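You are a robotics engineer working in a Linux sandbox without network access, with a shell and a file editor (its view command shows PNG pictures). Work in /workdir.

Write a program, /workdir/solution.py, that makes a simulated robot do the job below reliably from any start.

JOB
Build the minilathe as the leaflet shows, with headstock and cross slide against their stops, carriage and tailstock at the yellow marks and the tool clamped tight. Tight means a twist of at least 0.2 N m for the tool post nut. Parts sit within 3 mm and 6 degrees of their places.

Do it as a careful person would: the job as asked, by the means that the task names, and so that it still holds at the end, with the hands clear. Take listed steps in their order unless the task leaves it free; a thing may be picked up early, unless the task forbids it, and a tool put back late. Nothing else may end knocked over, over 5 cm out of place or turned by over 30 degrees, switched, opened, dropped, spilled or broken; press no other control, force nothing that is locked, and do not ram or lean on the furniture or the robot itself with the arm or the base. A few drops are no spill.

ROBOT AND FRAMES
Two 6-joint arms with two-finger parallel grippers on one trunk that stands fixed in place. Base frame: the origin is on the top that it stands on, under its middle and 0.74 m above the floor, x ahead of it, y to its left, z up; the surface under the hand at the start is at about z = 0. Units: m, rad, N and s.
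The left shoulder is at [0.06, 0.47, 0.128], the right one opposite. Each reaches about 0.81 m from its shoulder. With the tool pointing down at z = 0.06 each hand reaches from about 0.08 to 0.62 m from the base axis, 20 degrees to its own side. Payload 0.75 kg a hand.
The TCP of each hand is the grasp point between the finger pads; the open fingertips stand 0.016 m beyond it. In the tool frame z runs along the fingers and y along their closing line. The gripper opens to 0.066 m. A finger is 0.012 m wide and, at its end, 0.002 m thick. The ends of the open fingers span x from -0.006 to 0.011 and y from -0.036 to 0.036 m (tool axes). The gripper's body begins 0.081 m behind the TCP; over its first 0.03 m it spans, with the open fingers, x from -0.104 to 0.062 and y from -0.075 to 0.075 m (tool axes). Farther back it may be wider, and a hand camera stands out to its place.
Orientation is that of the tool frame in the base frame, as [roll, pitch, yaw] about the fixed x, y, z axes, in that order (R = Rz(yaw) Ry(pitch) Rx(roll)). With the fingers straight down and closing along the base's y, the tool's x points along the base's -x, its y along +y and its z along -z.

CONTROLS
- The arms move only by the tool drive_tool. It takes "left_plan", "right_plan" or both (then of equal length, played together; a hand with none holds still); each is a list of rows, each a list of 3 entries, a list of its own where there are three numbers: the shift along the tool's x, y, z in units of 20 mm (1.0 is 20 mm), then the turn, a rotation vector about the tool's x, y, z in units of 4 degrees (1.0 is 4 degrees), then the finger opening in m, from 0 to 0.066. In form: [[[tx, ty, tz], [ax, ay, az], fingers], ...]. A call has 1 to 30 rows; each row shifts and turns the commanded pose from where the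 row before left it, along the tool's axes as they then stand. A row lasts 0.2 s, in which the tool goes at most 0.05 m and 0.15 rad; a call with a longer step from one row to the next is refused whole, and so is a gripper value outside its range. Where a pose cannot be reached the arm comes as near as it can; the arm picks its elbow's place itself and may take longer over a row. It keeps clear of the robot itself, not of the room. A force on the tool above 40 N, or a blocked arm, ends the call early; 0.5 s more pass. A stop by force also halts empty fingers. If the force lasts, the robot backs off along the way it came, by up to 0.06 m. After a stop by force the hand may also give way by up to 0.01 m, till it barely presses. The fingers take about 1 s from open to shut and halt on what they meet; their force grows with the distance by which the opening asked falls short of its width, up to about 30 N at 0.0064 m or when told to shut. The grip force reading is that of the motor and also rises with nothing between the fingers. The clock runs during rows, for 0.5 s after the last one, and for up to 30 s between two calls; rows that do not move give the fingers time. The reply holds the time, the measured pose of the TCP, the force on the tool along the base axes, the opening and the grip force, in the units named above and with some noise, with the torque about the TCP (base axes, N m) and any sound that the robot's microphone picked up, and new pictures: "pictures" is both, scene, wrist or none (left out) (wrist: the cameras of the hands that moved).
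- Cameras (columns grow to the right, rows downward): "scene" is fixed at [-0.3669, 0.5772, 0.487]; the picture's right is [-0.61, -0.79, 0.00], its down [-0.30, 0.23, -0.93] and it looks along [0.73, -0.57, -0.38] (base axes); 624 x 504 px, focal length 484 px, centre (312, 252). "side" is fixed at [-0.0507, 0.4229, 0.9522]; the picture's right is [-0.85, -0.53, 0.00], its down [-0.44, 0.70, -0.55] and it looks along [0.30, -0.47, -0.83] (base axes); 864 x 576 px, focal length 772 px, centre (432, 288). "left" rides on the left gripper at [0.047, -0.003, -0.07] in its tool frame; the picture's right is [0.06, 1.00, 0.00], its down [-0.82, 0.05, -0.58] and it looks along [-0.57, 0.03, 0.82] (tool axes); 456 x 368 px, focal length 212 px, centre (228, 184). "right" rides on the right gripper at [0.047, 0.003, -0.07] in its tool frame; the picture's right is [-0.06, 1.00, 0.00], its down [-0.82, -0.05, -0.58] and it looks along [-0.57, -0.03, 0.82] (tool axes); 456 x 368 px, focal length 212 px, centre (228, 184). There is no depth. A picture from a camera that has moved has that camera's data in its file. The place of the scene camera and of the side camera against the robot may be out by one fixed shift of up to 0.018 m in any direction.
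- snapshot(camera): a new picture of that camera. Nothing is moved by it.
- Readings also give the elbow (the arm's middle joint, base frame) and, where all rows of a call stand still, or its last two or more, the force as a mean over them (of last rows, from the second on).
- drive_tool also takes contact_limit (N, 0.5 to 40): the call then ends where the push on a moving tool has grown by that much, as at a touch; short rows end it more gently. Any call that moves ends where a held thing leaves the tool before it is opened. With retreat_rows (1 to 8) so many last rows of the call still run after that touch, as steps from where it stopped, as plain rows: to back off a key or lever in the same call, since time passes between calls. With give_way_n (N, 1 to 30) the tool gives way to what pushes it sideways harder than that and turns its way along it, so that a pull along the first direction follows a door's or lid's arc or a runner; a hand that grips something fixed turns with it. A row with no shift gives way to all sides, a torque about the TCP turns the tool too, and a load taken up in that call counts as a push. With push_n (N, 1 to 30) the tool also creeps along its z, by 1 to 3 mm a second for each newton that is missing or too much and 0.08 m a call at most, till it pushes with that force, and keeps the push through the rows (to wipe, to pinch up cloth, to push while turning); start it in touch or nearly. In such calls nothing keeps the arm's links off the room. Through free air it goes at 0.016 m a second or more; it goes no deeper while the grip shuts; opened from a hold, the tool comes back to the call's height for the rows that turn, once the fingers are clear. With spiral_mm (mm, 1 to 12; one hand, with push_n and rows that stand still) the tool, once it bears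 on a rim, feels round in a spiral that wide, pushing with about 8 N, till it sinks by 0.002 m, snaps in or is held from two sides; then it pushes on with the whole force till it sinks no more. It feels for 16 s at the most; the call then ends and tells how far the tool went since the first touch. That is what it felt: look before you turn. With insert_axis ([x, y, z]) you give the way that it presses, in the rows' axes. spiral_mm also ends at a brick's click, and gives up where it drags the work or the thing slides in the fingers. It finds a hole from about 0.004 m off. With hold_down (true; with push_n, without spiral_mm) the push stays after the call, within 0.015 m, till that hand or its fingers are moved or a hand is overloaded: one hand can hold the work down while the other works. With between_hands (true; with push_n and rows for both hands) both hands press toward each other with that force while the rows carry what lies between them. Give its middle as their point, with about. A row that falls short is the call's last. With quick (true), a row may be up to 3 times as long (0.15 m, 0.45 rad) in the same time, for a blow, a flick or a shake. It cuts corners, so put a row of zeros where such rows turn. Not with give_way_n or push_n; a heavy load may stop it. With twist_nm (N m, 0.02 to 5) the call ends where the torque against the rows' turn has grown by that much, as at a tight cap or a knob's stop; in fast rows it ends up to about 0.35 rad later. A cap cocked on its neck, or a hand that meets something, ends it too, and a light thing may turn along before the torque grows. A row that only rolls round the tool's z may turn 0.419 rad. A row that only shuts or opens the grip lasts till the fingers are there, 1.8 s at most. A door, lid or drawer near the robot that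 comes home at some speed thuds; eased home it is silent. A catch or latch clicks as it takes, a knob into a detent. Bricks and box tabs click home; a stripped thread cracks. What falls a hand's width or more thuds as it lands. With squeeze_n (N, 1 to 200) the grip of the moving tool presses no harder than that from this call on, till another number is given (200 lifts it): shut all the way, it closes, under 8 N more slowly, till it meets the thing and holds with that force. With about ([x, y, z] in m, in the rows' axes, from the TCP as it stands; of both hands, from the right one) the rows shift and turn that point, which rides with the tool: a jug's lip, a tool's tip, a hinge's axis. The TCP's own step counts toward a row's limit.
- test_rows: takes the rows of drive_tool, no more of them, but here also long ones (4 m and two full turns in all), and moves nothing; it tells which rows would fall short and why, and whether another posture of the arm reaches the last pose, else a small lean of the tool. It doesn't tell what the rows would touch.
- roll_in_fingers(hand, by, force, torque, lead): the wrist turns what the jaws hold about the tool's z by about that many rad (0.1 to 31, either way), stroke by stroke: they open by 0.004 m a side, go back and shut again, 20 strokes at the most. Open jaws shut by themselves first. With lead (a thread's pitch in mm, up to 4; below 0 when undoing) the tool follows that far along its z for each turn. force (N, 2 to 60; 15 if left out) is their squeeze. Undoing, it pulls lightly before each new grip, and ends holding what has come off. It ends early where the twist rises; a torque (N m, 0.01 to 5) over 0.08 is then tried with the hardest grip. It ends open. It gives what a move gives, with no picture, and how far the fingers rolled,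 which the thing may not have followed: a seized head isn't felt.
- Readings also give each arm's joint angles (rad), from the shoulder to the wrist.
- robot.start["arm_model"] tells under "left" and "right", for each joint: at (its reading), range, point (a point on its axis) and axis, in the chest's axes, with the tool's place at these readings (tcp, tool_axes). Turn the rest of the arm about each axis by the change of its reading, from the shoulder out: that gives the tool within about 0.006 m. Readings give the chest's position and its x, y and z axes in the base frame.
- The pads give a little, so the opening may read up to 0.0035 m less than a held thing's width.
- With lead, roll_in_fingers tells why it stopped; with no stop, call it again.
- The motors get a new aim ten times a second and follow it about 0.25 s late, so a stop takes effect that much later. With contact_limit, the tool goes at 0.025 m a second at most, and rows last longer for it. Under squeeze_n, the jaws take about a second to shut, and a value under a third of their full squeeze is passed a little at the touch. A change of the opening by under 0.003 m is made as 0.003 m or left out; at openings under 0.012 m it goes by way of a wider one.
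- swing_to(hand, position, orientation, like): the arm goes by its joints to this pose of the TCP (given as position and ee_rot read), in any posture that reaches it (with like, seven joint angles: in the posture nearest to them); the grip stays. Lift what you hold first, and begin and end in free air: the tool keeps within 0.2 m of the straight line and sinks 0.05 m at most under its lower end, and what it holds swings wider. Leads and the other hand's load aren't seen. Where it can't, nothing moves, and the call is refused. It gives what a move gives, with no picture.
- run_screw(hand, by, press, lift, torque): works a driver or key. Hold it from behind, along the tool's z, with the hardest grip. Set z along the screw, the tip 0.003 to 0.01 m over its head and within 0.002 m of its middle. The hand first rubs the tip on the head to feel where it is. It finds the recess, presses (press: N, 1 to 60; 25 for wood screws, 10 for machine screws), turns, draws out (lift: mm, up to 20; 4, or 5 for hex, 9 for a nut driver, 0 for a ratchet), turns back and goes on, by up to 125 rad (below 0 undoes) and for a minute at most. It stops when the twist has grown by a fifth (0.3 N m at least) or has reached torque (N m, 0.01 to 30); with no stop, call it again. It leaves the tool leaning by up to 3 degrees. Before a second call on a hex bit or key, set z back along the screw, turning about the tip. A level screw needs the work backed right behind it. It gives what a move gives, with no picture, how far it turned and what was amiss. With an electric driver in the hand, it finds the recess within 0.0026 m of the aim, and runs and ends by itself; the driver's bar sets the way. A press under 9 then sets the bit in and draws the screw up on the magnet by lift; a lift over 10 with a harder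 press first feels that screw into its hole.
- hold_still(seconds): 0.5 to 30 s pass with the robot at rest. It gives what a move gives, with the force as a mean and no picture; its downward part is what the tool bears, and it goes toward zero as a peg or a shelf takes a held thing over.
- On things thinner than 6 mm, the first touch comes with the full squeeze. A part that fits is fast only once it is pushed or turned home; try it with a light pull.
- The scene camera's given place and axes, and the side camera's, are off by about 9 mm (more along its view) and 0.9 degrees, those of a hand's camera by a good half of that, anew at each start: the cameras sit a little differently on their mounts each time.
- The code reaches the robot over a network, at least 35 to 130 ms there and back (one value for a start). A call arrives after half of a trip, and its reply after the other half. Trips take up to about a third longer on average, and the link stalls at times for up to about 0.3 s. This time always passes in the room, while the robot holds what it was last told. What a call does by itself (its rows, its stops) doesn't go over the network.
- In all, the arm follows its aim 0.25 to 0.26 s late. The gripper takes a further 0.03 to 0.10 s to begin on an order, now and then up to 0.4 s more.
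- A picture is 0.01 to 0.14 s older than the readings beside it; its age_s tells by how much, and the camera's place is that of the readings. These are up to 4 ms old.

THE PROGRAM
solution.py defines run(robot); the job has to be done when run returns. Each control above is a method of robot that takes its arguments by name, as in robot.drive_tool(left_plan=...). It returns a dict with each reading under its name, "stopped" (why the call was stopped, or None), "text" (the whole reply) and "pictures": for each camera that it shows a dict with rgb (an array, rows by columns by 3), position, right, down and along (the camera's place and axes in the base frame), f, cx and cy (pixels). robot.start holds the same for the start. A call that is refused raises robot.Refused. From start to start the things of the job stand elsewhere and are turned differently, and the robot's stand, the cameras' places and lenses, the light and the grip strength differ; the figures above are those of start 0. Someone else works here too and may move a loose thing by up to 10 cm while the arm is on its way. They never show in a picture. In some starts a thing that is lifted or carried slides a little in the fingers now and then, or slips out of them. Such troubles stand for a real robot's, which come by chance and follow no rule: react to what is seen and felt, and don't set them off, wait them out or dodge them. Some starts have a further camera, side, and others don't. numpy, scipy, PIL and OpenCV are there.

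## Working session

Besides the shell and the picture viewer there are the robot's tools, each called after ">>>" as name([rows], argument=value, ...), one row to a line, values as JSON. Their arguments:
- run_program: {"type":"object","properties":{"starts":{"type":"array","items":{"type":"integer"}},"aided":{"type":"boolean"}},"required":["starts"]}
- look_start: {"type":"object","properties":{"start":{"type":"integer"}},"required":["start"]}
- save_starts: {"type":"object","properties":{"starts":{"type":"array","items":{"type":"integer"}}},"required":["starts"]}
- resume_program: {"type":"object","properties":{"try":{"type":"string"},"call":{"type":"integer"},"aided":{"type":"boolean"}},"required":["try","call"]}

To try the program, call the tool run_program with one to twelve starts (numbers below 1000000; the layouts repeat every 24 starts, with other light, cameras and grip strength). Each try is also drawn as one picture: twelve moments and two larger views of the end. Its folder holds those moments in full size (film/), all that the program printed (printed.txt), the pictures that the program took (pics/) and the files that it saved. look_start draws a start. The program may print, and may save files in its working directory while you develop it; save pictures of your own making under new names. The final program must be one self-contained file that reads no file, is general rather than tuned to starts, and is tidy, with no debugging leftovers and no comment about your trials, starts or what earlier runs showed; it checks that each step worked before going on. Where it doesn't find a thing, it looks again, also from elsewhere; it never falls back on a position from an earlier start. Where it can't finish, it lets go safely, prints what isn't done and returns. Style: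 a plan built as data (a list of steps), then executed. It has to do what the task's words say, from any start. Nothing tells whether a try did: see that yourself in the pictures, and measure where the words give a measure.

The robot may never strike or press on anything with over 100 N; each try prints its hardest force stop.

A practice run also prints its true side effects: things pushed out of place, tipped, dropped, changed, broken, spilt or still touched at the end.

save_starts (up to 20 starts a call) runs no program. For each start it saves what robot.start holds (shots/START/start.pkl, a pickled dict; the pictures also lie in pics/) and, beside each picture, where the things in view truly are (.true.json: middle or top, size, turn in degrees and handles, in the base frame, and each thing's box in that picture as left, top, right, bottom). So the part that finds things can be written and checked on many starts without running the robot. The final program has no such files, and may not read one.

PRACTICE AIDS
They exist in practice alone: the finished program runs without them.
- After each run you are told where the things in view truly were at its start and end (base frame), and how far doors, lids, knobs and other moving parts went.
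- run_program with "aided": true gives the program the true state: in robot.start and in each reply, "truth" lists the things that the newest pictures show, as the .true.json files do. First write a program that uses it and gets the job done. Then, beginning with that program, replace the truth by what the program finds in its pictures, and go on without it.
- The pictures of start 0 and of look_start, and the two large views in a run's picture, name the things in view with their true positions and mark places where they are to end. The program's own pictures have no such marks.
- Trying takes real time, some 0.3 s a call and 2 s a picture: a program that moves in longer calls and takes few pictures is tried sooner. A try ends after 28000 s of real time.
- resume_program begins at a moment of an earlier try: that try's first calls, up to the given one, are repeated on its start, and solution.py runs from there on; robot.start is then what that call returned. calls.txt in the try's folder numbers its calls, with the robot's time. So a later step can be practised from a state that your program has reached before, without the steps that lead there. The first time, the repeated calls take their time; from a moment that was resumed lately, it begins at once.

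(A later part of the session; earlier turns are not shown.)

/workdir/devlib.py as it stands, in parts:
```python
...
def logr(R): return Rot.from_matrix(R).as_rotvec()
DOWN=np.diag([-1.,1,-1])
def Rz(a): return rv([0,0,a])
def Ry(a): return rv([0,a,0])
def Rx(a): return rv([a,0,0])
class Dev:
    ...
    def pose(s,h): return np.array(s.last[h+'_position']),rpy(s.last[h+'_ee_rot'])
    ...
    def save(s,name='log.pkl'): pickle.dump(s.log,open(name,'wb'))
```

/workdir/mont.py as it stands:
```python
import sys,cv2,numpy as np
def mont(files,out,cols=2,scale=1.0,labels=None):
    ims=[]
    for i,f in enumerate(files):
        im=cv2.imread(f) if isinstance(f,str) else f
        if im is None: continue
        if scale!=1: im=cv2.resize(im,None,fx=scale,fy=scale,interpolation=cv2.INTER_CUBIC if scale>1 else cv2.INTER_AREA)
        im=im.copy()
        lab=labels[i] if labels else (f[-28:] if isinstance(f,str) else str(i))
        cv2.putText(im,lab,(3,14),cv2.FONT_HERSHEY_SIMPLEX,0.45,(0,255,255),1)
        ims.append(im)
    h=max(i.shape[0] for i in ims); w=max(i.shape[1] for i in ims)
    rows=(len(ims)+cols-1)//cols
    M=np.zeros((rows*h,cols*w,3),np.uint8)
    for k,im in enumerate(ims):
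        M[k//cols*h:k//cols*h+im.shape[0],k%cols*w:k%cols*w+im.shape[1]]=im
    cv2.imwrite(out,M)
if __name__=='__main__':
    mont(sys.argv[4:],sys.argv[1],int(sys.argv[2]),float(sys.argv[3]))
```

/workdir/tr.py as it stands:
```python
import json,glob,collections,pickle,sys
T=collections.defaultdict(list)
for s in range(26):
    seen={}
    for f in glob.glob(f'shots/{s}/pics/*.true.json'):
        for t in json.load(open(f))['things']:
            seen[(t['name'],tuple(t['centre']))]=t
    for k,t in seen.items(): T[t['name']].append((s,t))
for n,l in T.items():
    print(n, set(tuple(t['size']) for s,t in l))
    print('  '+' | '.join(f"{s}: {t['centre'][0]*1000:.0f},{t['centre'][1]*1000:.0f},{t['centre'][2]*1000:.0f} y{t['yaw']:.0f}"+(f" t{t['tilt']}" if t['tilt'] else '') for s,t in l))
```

View /workdir/v/a.png

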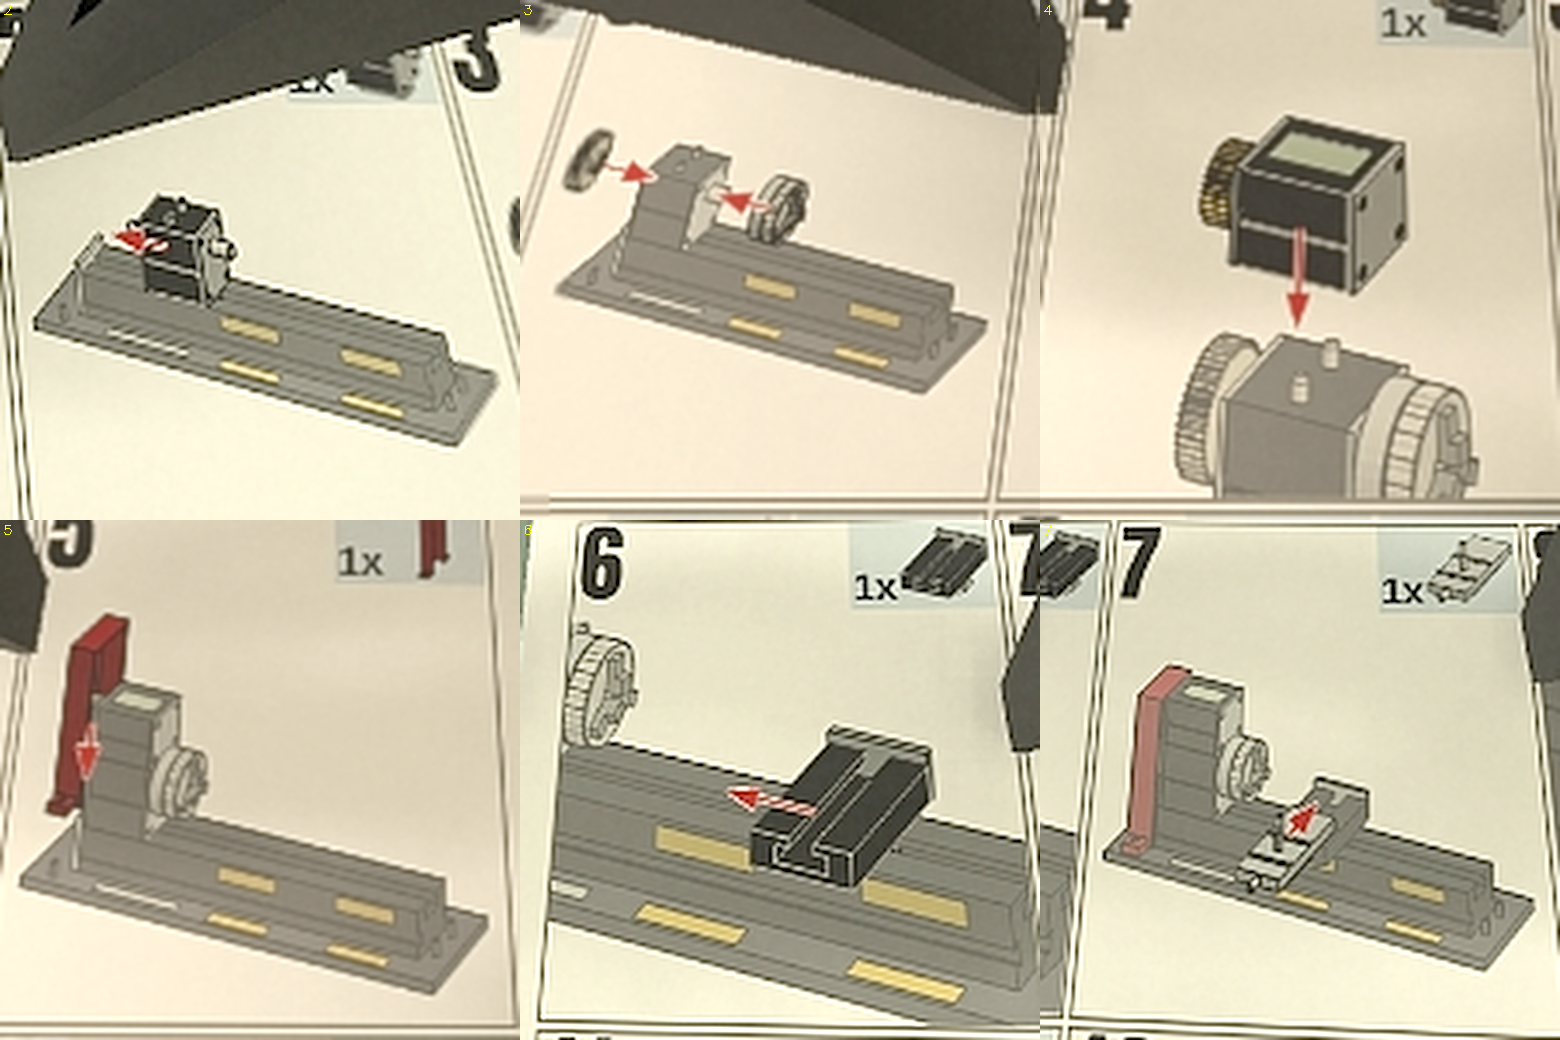

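View /workdir/v/b.png

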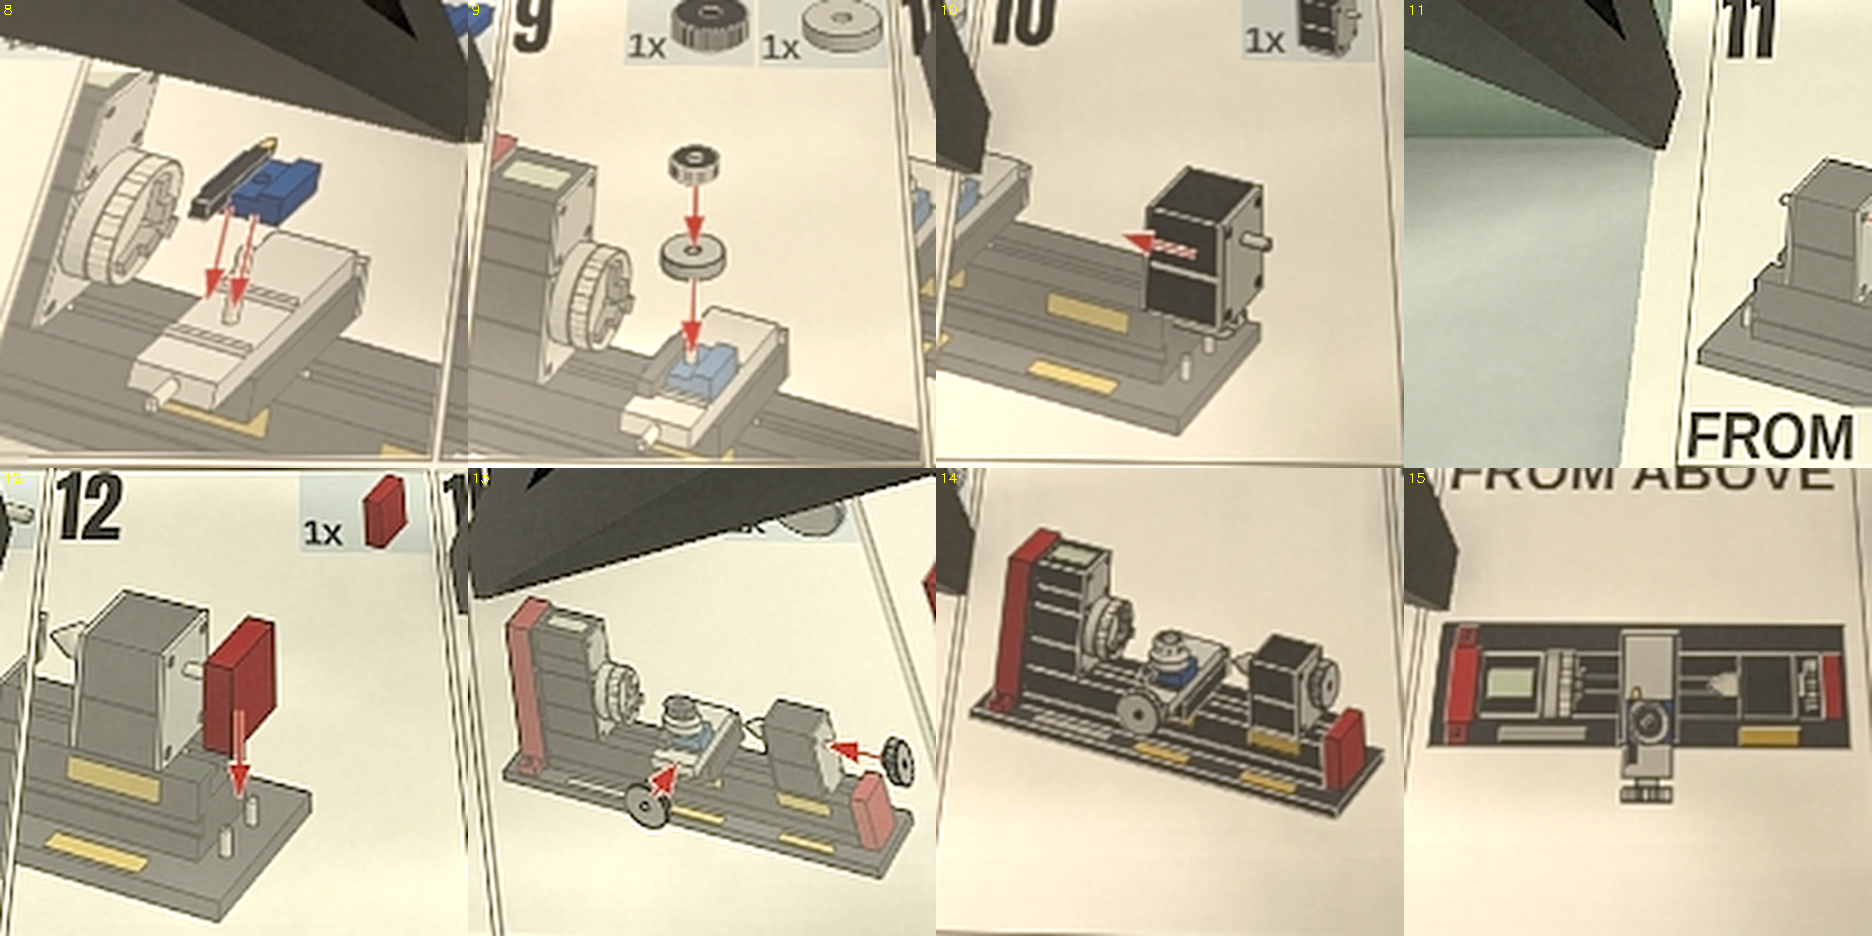

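```bash
cd /workdir
cat >> devlib.py <<'E'
BASE={'left':np.array([0.06,0.47,0.128]),'right':np.array([0.06,-0.47,0.128])}
SIGN={'left':np.array([-1,1,1,-1,1,-1.]),'right':np.ones(6)}
QLO=np.array([-3.054,-1.815,0.035,-3.054,-1.832,-3.054]);QHI=np.array([3.054,1.2217,3.106,3.054,2.199,3.054])
RT=np.array([[0,0,1.],[0,1,0],[-1,0,0]]).T@np.eye(3)
RT=np.array([[0,0,1.],[0,1,0],[-1,0,0]])
def fk(h,q):
    R1=Rz(q[0]);R2=R1@Ry(q[1]);e=BASE[h]+R2@[0.05955,0,0.3];R3=R2@Ry(q[2]-np.pi/2);w=e+R3[:,0]*0.3
    R=R3@Rx(q[3])@Ry(q[4])@Rx(q[5])@RT
    return w+0.2*R[:,2],R
def ik(h,p,R,margin=0.03):
    w=np.asarray(p)-0.2*R[:,2]-BASE[h];q0=np.arctan2(w[1],w[0]);r=np.hypot(w[0],w[1]);L=np.hypot(0.05955,0.3);d=np.hypot(r,w[2])
    if d>L+0.3-0.004 or d<0.08: return None
    a0=np.arctan2(0.05955,0.3);A=np.arccos((L*L+d*d-0.09)/(2*L*d));B=np.arccos((L*L+0.09-d*d)/(0.6*L))
    q1=np.arctan2(r,w[2])-A-a0;q2=np.pi-B+a0
    M=(Rz(q0)@Ry(q1+q2-np.pi/2)).T@R@RT.T
    q4=np.arccos(np.clip(M[0,0],-1,1));q3=np.arctan2(M[1,0],-M[2,0]);q5=np.arctan2(M[0,1],M[0,2])
    q=np.array([q0,q1,q2,q3,q4,q5])
    return q if np.all(q>QLO+margin) and np.all(q<QHI-margin) else None
def joints(r,h): return np.array(r[h+'_joint angles'])[[0,1,3,4,5,6]]*SIGN[h]
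def path_rows(poses,g):
    return [[(R0.T@(p1-p0)/0.02).tolist(),(logr(R0.T@R1)/np.radians(4)).tolist(),g] for (p0,R0),(p1,R1) in zip(poses,poses[1:])]
def jpath(h,qs,step=0.04,ang=0.135):
    out=[fk(h,qs[0])]
    for a,b in zip(qs,qs[1:]):
        n=1
        while True:
            P=[fk(h,a+(b-a)*k/n) for k in range(n+1)]
            if all(np.linalg.norm(u[0]-v[0])<step and np.linalg.norm(logr(u[1].T@v[1]))<ang for u,v in zip(P,P[1:])): break
            n+=1
        out+=P[1:]
    return out
def jmove(s,h,qs,pic=None,hold=2,g=None,**kw):
    if g is not None: s.g[h]=g
    q0=ik(h,*s.cmd[h],margin=-1); P=jpath(h,[q0]+list(qs)); rows=path_rows(P,s.g[h])+[[[0,0,0],[0,0,0],s.g[h]]]*hold
    while rows:
        part,rows=rows[:30],rows[30:];k=dict(kw)
        if pic and not rows:k['pictures']=pic
        s.last=s.r.drive_tool(**{h+'_plan':part},**k)
        if s.last['stopped'] or 'out of reach' in s.last['text']: print('STOP',s.last['stopped'],[l for l in s.last['text'].split('\n') if 'reach' in l]); s.cmd[h]=s.pose(h); s.last['bad']=1; break
    else: s.cmd[h]=P[-1]
    s.last['cmd']=dict(s.cmd); s.last['hand']=h; s.log.append(s.last); return s.last
Dev.jmove=jmove
E
cat > body.py <<'E'
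def cloud():
    P=[]
    for sg in(-1,1):
        for t in np.linspace(0,1,10):
            for x in(-0.008-0.012*t,0.012+0.02*t):
                for y in(0.033,0.037+0.038*t): P.append([x,sg*y,0.016-0.097*t])
    for x in np.linspace(-0.104,0.062,9):
        for y in np.linspace(-0.075,0.075,7):
            for z in(-0.081,-0.13): P.append([x,y*(0.5 if x<-0.04 else 1),z])
    return np.array(P)
def run(robot):
    D=Dev(robot); T=robot.start['truth']; C=cloud(); t0=time.time()
    for h in BASE: print(joints(robot.start,h),ik(h,*D.pose(h)))
    def clear(p,R):
        W=C@R.T+p; c=W[:,2].min()-0.015
        for t in T:
            s=np.array(t['size']);s=s[:2] if t['tilt']<20 else np.array([s.max()]*2)
            L=np.abs((W-t['centre'])@Rz(np.radians(t['yaw'])))[:,:2]-s/2
            d=np.c_[np.maximum(L,0),np.maximum(W[:,2]-t['foot_top_z'][1],0)];c=min(c,np.linalg.norm(d,axis=1).min())
        c=min(c,((0.545+0.44*W[:,2]-W[:,0])*0.9+np.maximum(np.abs(W[:,1]+0.06)-0.27,0)).min(),W[:,1].min()+0.65,np.hypot(W[:,0],W[:,1]).min()-0.08)
        return c
    tg={'left':[],'right':[]}
    names={'right':['headstock','tailstock','tail centre','end stop','carriage','turning tool','tool post'],'left':['cross slide','handwheel','spindle gear','lathe chuck','gear guard','motor unit']}
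    bed=[t for t in T if t['name']=='lathe bed'][0];ax=Rz(np.radians(bed['yaw']))[:,0]
    for h in names:
        for n in names[h]:
            c=[t['centre'] for t in T if t['name']==n and (n!='handwheel' or t['centre'][1]>0)][0]; tg[h].append((n,np.array(c)))
    tg['right']+=[('bedtail',bed['centre']+ax*0.125),('bedmid',bed['centre']+ax*0.0)]
    tg['left']+=[('bedhead',bed['centre']-ax*0.125)]
    for h in('right','left'):
        home=ik(h,*D.cmd[h])
        for n,c in tg[h]:
            for az,el in [(a,e) for a,e in zip(range(-180,180,45),[40,65]*4)]:
                best=None
                for d in(0.11,0.13,0.15,0.18,0.21):
                    for off in(15,25,35,50):
                        a=np.radians(az);R=Rz(a)@Ry(-np.radians(90-el-off))@DOWN
                        v=Rz(a)@[np.cos(np.radians(el)),0,-np.sin(np.radians(el))];p=c-v*d-R@[0.047,0,-0.07]
                        q=ik(h,p,R,0.1);up=p.copy();up[2]=max(p[2],0.19);qu=ik(h,up,R,0.1)
                        if q is not None and qu is not None and abs(q[3])<1.2 and q[4]>0.3 and clear(p,R)>0.018 and clear(up,R)>0.018 and clear((p+up)/2,R)>0.018: best=q,qu;break
                    if best:break
                if not best: continue
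                p0,R0=D.cmd[h];u0=p0.copy();u0[2]=max(u0[2],0.19);q0=ik(h,u0,R0,-1)
                if min(clear(*P) for P in jpath(h,[q0,best[1]]))<0.008: print('skip',n,az);continue
                r=D.jmove(h,[q0,best[1],best[0]],pic='wrist');r['what']=(n,az,el)
        p0,R0=D.cmd[h];u0=p0.copy();u0[2]=max(u0[2],0.19);D.jmove(h,[ik(h,u0,R0,-1),home])
    print(len(D.log),time.time()-t0,t0)
    D.save()
E
cat devlib.py body.py > solution.py
```

```text
(no output)
```

>>> run_program(starts=[0,20], aided=true)

```text
start 0: the program ran to its end; ended at 449 s after 112 calls; force stops 0; side effects: none; picture: runs/005_start0/film.png
truly, at the start (base frame, m): lathe bed middle [0.332, -0.104, 0.026], turned -90.0 degrees; headstock middle [0.367, -0.346, 0.05], turned 64.0 degrees; spindle gear middle [0.271, 0.255, 0.033], turned -86.0 degrees; motor unit middle [0.431, 0.109, 0.032], turned -88.0 degrees; gear guard middle [0.384, 0.25, 0.078], turned -93.0 degrees; lathe chuck middle [0.31, 0.191, 0.035], turned -100.0 degrees; carriage middle [0.223, -0.362, 0.029], turned -155.0 degrees; cross slide middle [0.146, 0.173, 0.028], turned -95.0 degrees; tool post middle [0.162, -0.07, 0.006], turned 40.0 degrees; turning tool middle [0.473, -0.154, 0.023], turned -91.0 degrees; clamp ring middle [0.48, -0.065, 0.016], turned -146.0 degrees; tailstock middle [0.42, -0.492, 0.046], turned -89.0 degrees; tail centre middle [0.349, -0.477, 0.028], turned 91.0 degrees; end stop middle [0.321, -0.572, 0.021], turned -117.0 degrees; handwheel middle [0.233, 0.197, 0.029], turned -93.0 degrees; handwheel middle [0.259, -0.445, 0.029], turned -94.0 degrees
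truly, at the end (base frame, m): lathe bed middle [0.332, -0.104, 0.026], turned -90.0 degrees; headstock middle [0.367, -0.346, 0.05], turned 64.0 degrees; spindle gear middle [0.271, 0.255, 0.033], turned -86.0 degrees; motor unit middle [0.431, 0.109, 0.032], turned -88.0 degrees; gear guard middle [0.384, 0.25, 0.078], turned -93.0 degrees; lathe chuck middle [0.31, 0.191, 0.035], turned -100.0 degrees; carriage middle [0.223, -0.362, 0.029], turned -155.0 degrees; cross slide middle [0.146, 0.173, 0.028], turned -95.0 degrees; tool post middle [0.162, -0.07, 0.006], turned 40.0 degrees; turning tool middle [0.473, -0.154, 0.023], turned -91.0 degrees; clamp ring middle [0.48, -0.065, 0.016], turned -146.0 degrees; tailstock middle [0.42, -0.492, 0.046], turned -89.0 degrees; tail centre middle [0.349, -0.477, 0.028], turned 91.0 degrees; end stop middle [0.321, -0.572, 0.021], turned -117.0 degrees; handwheel middle [0.233, 0.197, 0.029], turned -93.0 degrees; handwheel middle [0.259, -0.445, 0.029], turned -94.0 degrees
[-0.002 -0.066  1.731  0.002  1.491 -0.002] [-0.0018 -0.0661  1.73    0.0016  1.4917 -0.0014]
[ 0.021 -0.353  1.644  0.     1.862  0.017] [ 0.0208 -0.3532  1.6433  0.0008  1.8635  0.0174]
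STOP stopped in row 7 (right hand): the arm was blocked (upper arm on something outside); the commanded pose is now the measured one []
skip tool post 90
STOP None ["left hand out of reach, approached as far as the arm can: row 10 (row 10: the arm would meet the robot's body; short by 0.006 m and 0.087 rad)"]
STOP None ["left hand out of reach, approached as far as the arm can: row 2 (row 2: the arm would meet the robot's body; short by 0.007 m and 0.105 rad)"]
STOP None ["left hand out of reach, approached as far as the arm can: row 2 (row 2: the arm would meet the robot's body; short by 0.001 m and 0.122 rad)"]
STOP None ["left hand out of reach, approached as far as the arm can: row 8 (row 8: the arm would meet the robot's body; short by 0.003 m and 0.07 rad)"]
96 372.1097836494446 1798308471.7550123

start 20: the program crashed; ended at 0 s after 1 calls; force stops 0; side effects: none; picture: runs/005_start20/film.png
truly, at the start (base frame, m): lathe bed middle [0.242, -0.059, 0.026], turned -172.0 degrees; headstock middle [0.466, -0.307, 0.023], turned -93.0 degrees; spindle gear middle [0.178, 0.258, 0.033], turned -62.0 degrees; motor unit middle [0.42, 0.179, 0.023], turned -42.0 degrees; gear guard middle [0.28, 0.307, 0.078], turned -65.0 degrees; lathe chuck middle [0.242, 0.22, 0.035], turned -69.0 degrees; carriage middle [0.254, -0.311, 0.029], turned -86.0 degrees; cross slide middle [0.241, 0.083, 0.023], turned -69.0 degrees; tool post middle [0.165, -0.175, 0.006], turned 100.0 degrees; turning tool middle [0.46, -0.052, 0.023], turned -90.0 degrees; clamp ring middle [0.334, -0.208, 0.004], turned 126.0 degrees; tailstock middle [0.296, -0.534, 0.023], turned 9.0 degrees; tail centre middle [0.31, -0.406, 0.028], turned 94.0 degrees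; end stop middle [0.238, -0.541, 0.021], turned 72.0 degrees; handwheel middle [0.171, 0.19, 0.029], turned -65.0 degrees; handwheel middle [0.218, -0.377, 0.029], turned -85.0 degrees
truly, at the end (base frame, m): lathe bed middle [0.242, -0.059, 0.026], turned -172.0 degrees; headstock middle [0.466, -0.307, 0.023], turned -93.0 degrees; spindle gear middle [0.178, 0.258, 0.033], turned -62.0 degrees; motor unit middle [0.42, 0.179, 0.023], turned -42.0 degrees; gear guard middle [0.28, 0.307, 0.078], turned -65.0 degrees; lathe chuck middle [0.242, 0.22, 0.035], turned -69.0 degrees; carriage middle [0.254, -0.311, 0.029], turned -86.0 degrees; cross slide middle [0.241, 0.083, 0.023], turned -69.0 degrees; tool post middle [0.165, -0.175, 0.006], turned 100.0 degrees; turning tool middle [0.46, -0.052, 0.023], turned -90.0 degrees; clamp ring middle [0.334, -0.208, 0.004], turned 126.0 degrees; tailstock middle [0.296, -0.534, 0.023], turned 9.0 degrees; tail centre middle [0.31, -0.406, 0.028], turned 94.0 degrees; end stop middle [0.238, -0.541, 0.021], turned 72.0 degrees; handwheel middle [0.171, 0.19, 0.029], turned -65.0 degrees; handwheel middle [0.218, -0.377, 0.029], turned -85.0 degrees
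[-0.003 -0.066  1.731  0.002  1.491 -0.002] [-0.003  -0.0674  1.7321  0.0016  1.4908 -0.0027]
[ 0.476 -0.382  1.566 -0.002  1.967  0.482] [ 0.4774 -0.3808  1.5645 -0.0018  1.9667  0.4823]
Traceback (most recent call last):
  File "solution.py", line 126, in run
    r=D.jmove(h,[q0,best[1],best[0]],pic='wrist');r['what']=(n,az,el)
  File "solution.py", line 77, in jmove
    s.last=s.r.drive_tool(**{h+'_plan':part},**k)
           ~~~~~~~~~~~~~~^^^^^^^^^^^^^^^^^^^^^^^^
Refused: 0.0661 is not a number from 0 to 0.066
```

```bash
cd /workdir; cp runs/005_start0/log.pkl log0.pkl; python3 - <<'E'
from devlib import *
L=pickle.load(open('log0.pkl','rb'))
for i,r in enumerate(L):
    if r.get('bad'): h=r['hand'];print(i,r.get('what'),r[h+'_position'],r[h+'_ee_rot'],joints(r,h),r[h+'_elbow'],r[h+'_force'])
import collections
c=collections.defaultdict(list)
for i,r in enumerate(L):
    if 'what' in r and r['pictures']: c[r['what'][0]].append(i)
print(dict(c))
E
ls runs/005_start0/film
```

```text
26 ('carriage', 0, 40) [0.2148, -0.367, 0.1865] [-3.133, 0.26, 2.489] [ 0.867 -0.6    2.271 -0.26   1.471  1.546] [-0.0181, -0.5619, 0.4089] [0.0, -0.6, -3.5]
55 ('cross slide', -45, 65) [0.1437, 0.1873, 0.1856] [3.133, 0.168, 2.267] [-1.339 -0.295  2.033  0.086  1.258 -0.485] [0.0529, 0.5002, 0.4321] [-0.8, 5.5, -3.5]
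56 ('cross slide', 0, 40) [0.1435, 0.1864, 0.1889] [3.133, 0.169, 2.267] [-1.34  -0.295  2.021  0.086  1.269 -0.485] [0.053, 0.499, 0.432] [-0.2, 6.5, -4.0]
57 ('cross slide', 45, 65) [0.1436, 0.1862, 0.1892] [3.135, 0.169, 2.267] [-1.34  -0.295  2.021  0.086  1.269 -0.485] [0.053, 0.499, 0.432] [-0.4, 5.4, -3.1]
62 ('handwheel', 0, 40) [0.1962, 0.1988, 0.1807] [2.991, 0.323, 2.759] [-1.333 -0.225  2.016  0.361  1.306 -1.063] [0.0581, 0.479, 0.434] [3.5, -7.3, 0.6]
{'headstock': [0, 1, 2, 3, 4, 5, 6, 7], 'tailstock': [8, 9, 10, 11, 12, 13, 14], 'tail centre': [15, 16, 17, 18, 19, 20], 'end stop': [21], 'carriage': [22, 23, 24, 25, 26, 27, 28, 29], 'turning tool': [30, 31, 32, 33, 34], 'tool post': [35, 36, 37], 'bedtail': [38, 39, 40, 41, 42, 43, 44], 'bedmid': [45, 46, 47, 48, 49, 50], 'cross slide': [52, 53, 54, 55, 56, 57, 58], 'handwheel': [59, 60, 61, 62, 63, 64, 65], 'spindle gear': [66, 67, 68, 69, 70], 'lathe chuck': [71, 72, 73, 74, 75, 76], 'gear guard': [77, 78, 79, 80, 81, 82, 83, 84], 'motor unit': [85, 86, 87, 88], 'bedhead': [89, 90, 91, 92, 93, 94]}
00_0s.png
01_21s.png
02_50s.png
03_74s.png
04_103s.png
05_131s.png
06_164s.png
07_199s.png
08_257s.png
09_313s.png
10_396s.png
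11_449s.png
```

View /workdir/runs/005_start0/film.png

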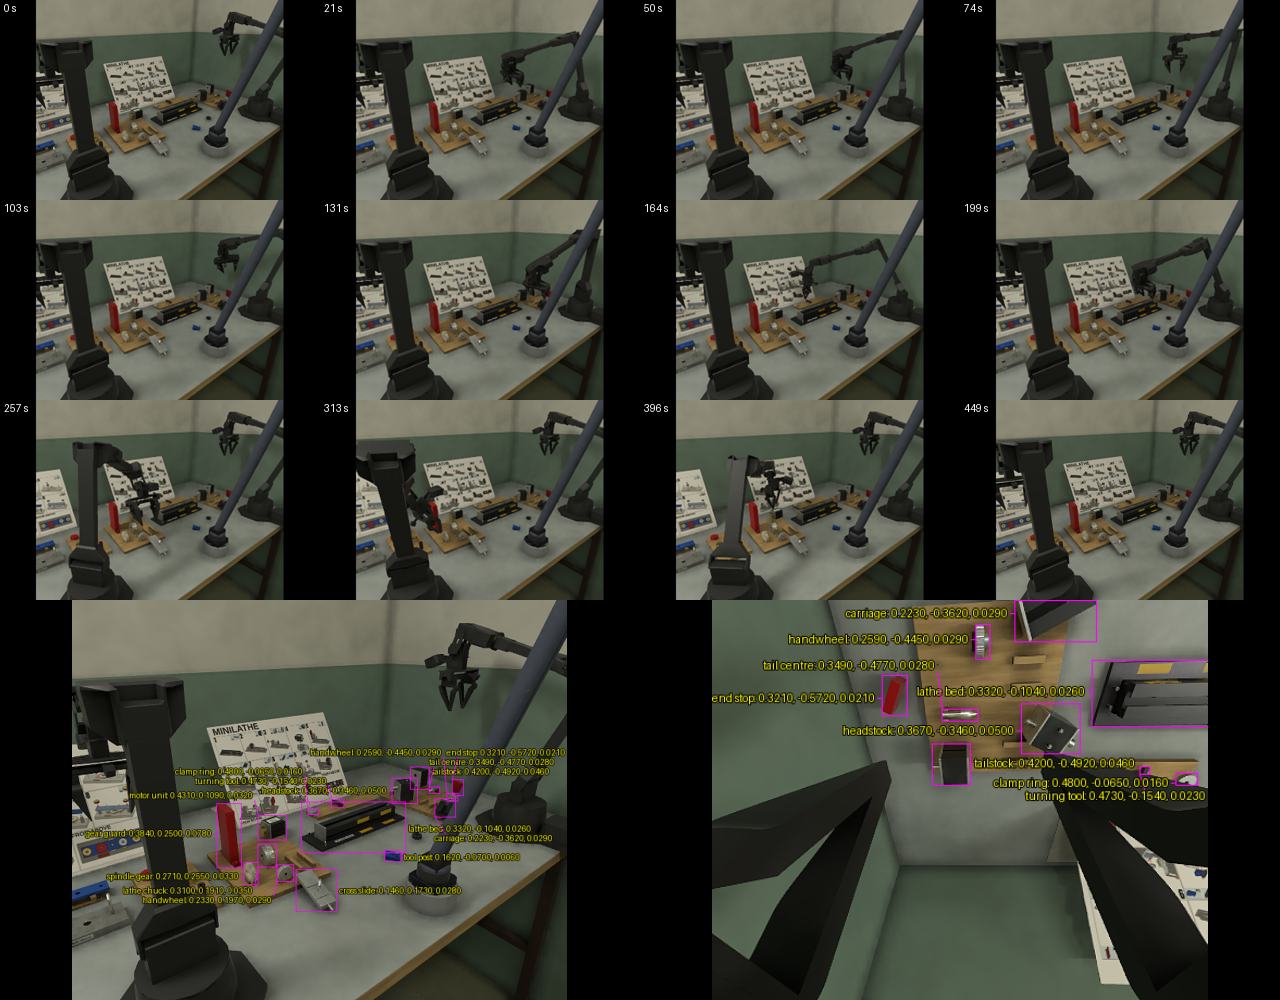

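```bash
cd /workdir; cat > crops.py <<'E'
from devlib import *
import cv2,sys
from mont import mont
def proj(p,X):
    d=np.atleast_2d(X)-p['position'];z=d@p['along'];return np.c_[p['cx']+p['f']*(d@p['right'])/z,p['cy']+p['f']*(d@p['down'])/z]
def crop(r,c,half=85,S=450):
    p=r['pictures'][r['hand']];u,v=proj(p,c)[0].astype(int);im=cv2.copyMakeBorder(p['rgb'][...,::-1],200,200,200,200,0)[v+200-half:v+200+half,u+200-half:u+200+half][::-1,::-1]
    im=cv2.resize(im,(S,S),interpolation=cv2.INTER_CUBIC);return (255*(im/255.)**0.6).astype(np.uint8)
if __name__=='__main__':
    L=pickle.load(open('log0.pkl','rb'));T=json.load(open('shots/0/pics/000_side.true.json'))['things']
    ims=[];lab=[]
    for a in sys.argv[2:]:
        i=int(a);r=L[i];n=r['what'][0]
        c={'bedtail':[.332,-.229,.026],'bedmid':[.332,-.104,.026],'bedhead':[.332,.021,.026]}.get(n) or [t['centre'] for t in T if t['name']==n][0]
        ims.append(crop(r,np.array(c),int(sys.argv[1])));lab.append(f'{i} {n}')
    mont(ims,'v/a.png',4,labels=lab)
E
python3 crops.py 95 0 2 4 6 8 10 12 14 22 24 25 28
```

```text
(no output)
```

View /workdir/v/a.png

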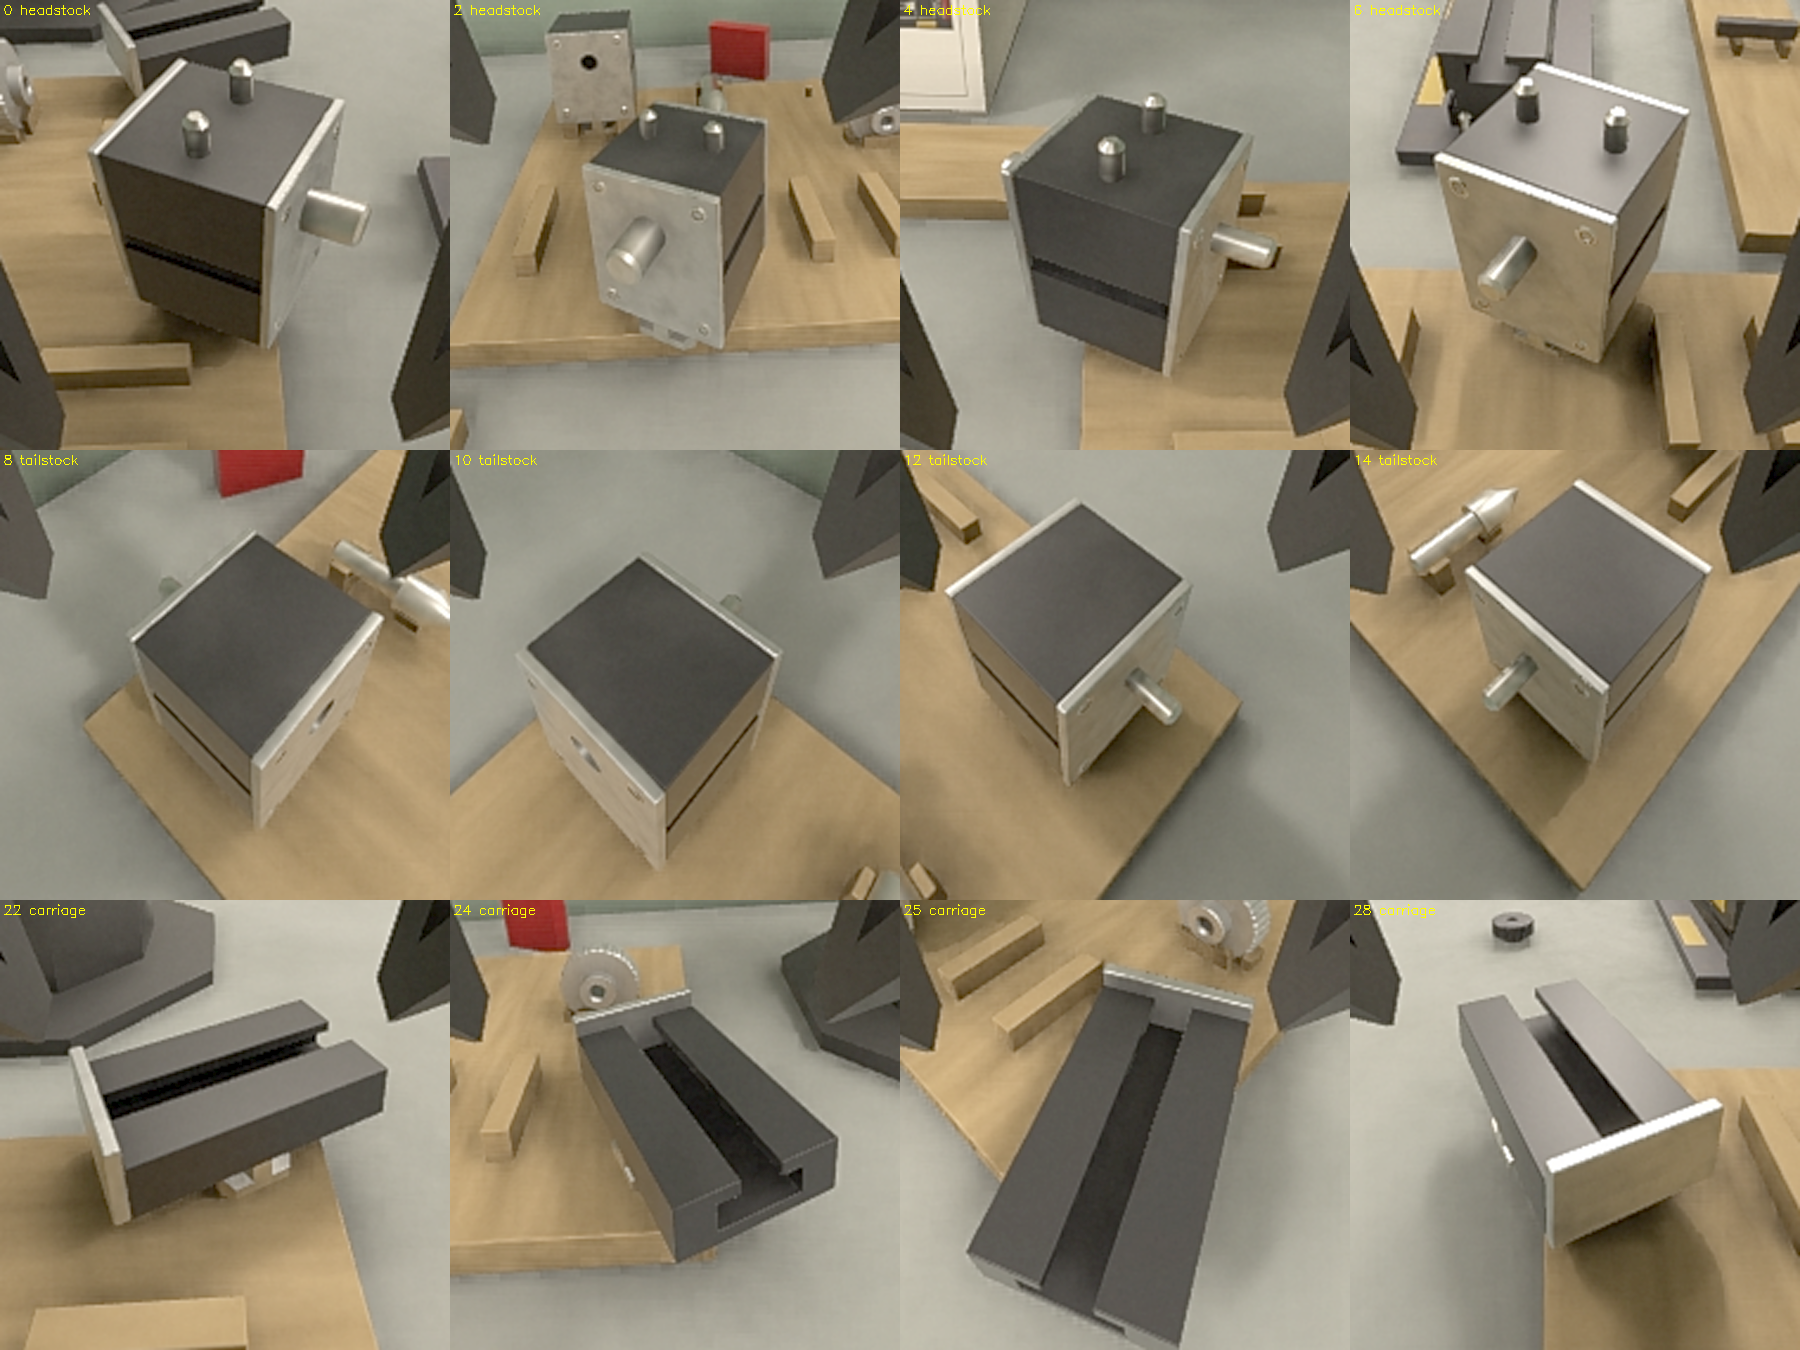

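```bash
cd /workdir; python3 crops.py 110 38 40 42 44 46 90 92 94 52 54 80 82; cp v/a.png v/b.png; python3 crops.py 60 16 31 33 36 60 64 67 70 72 75 86 88
```

```text
(no output)
```

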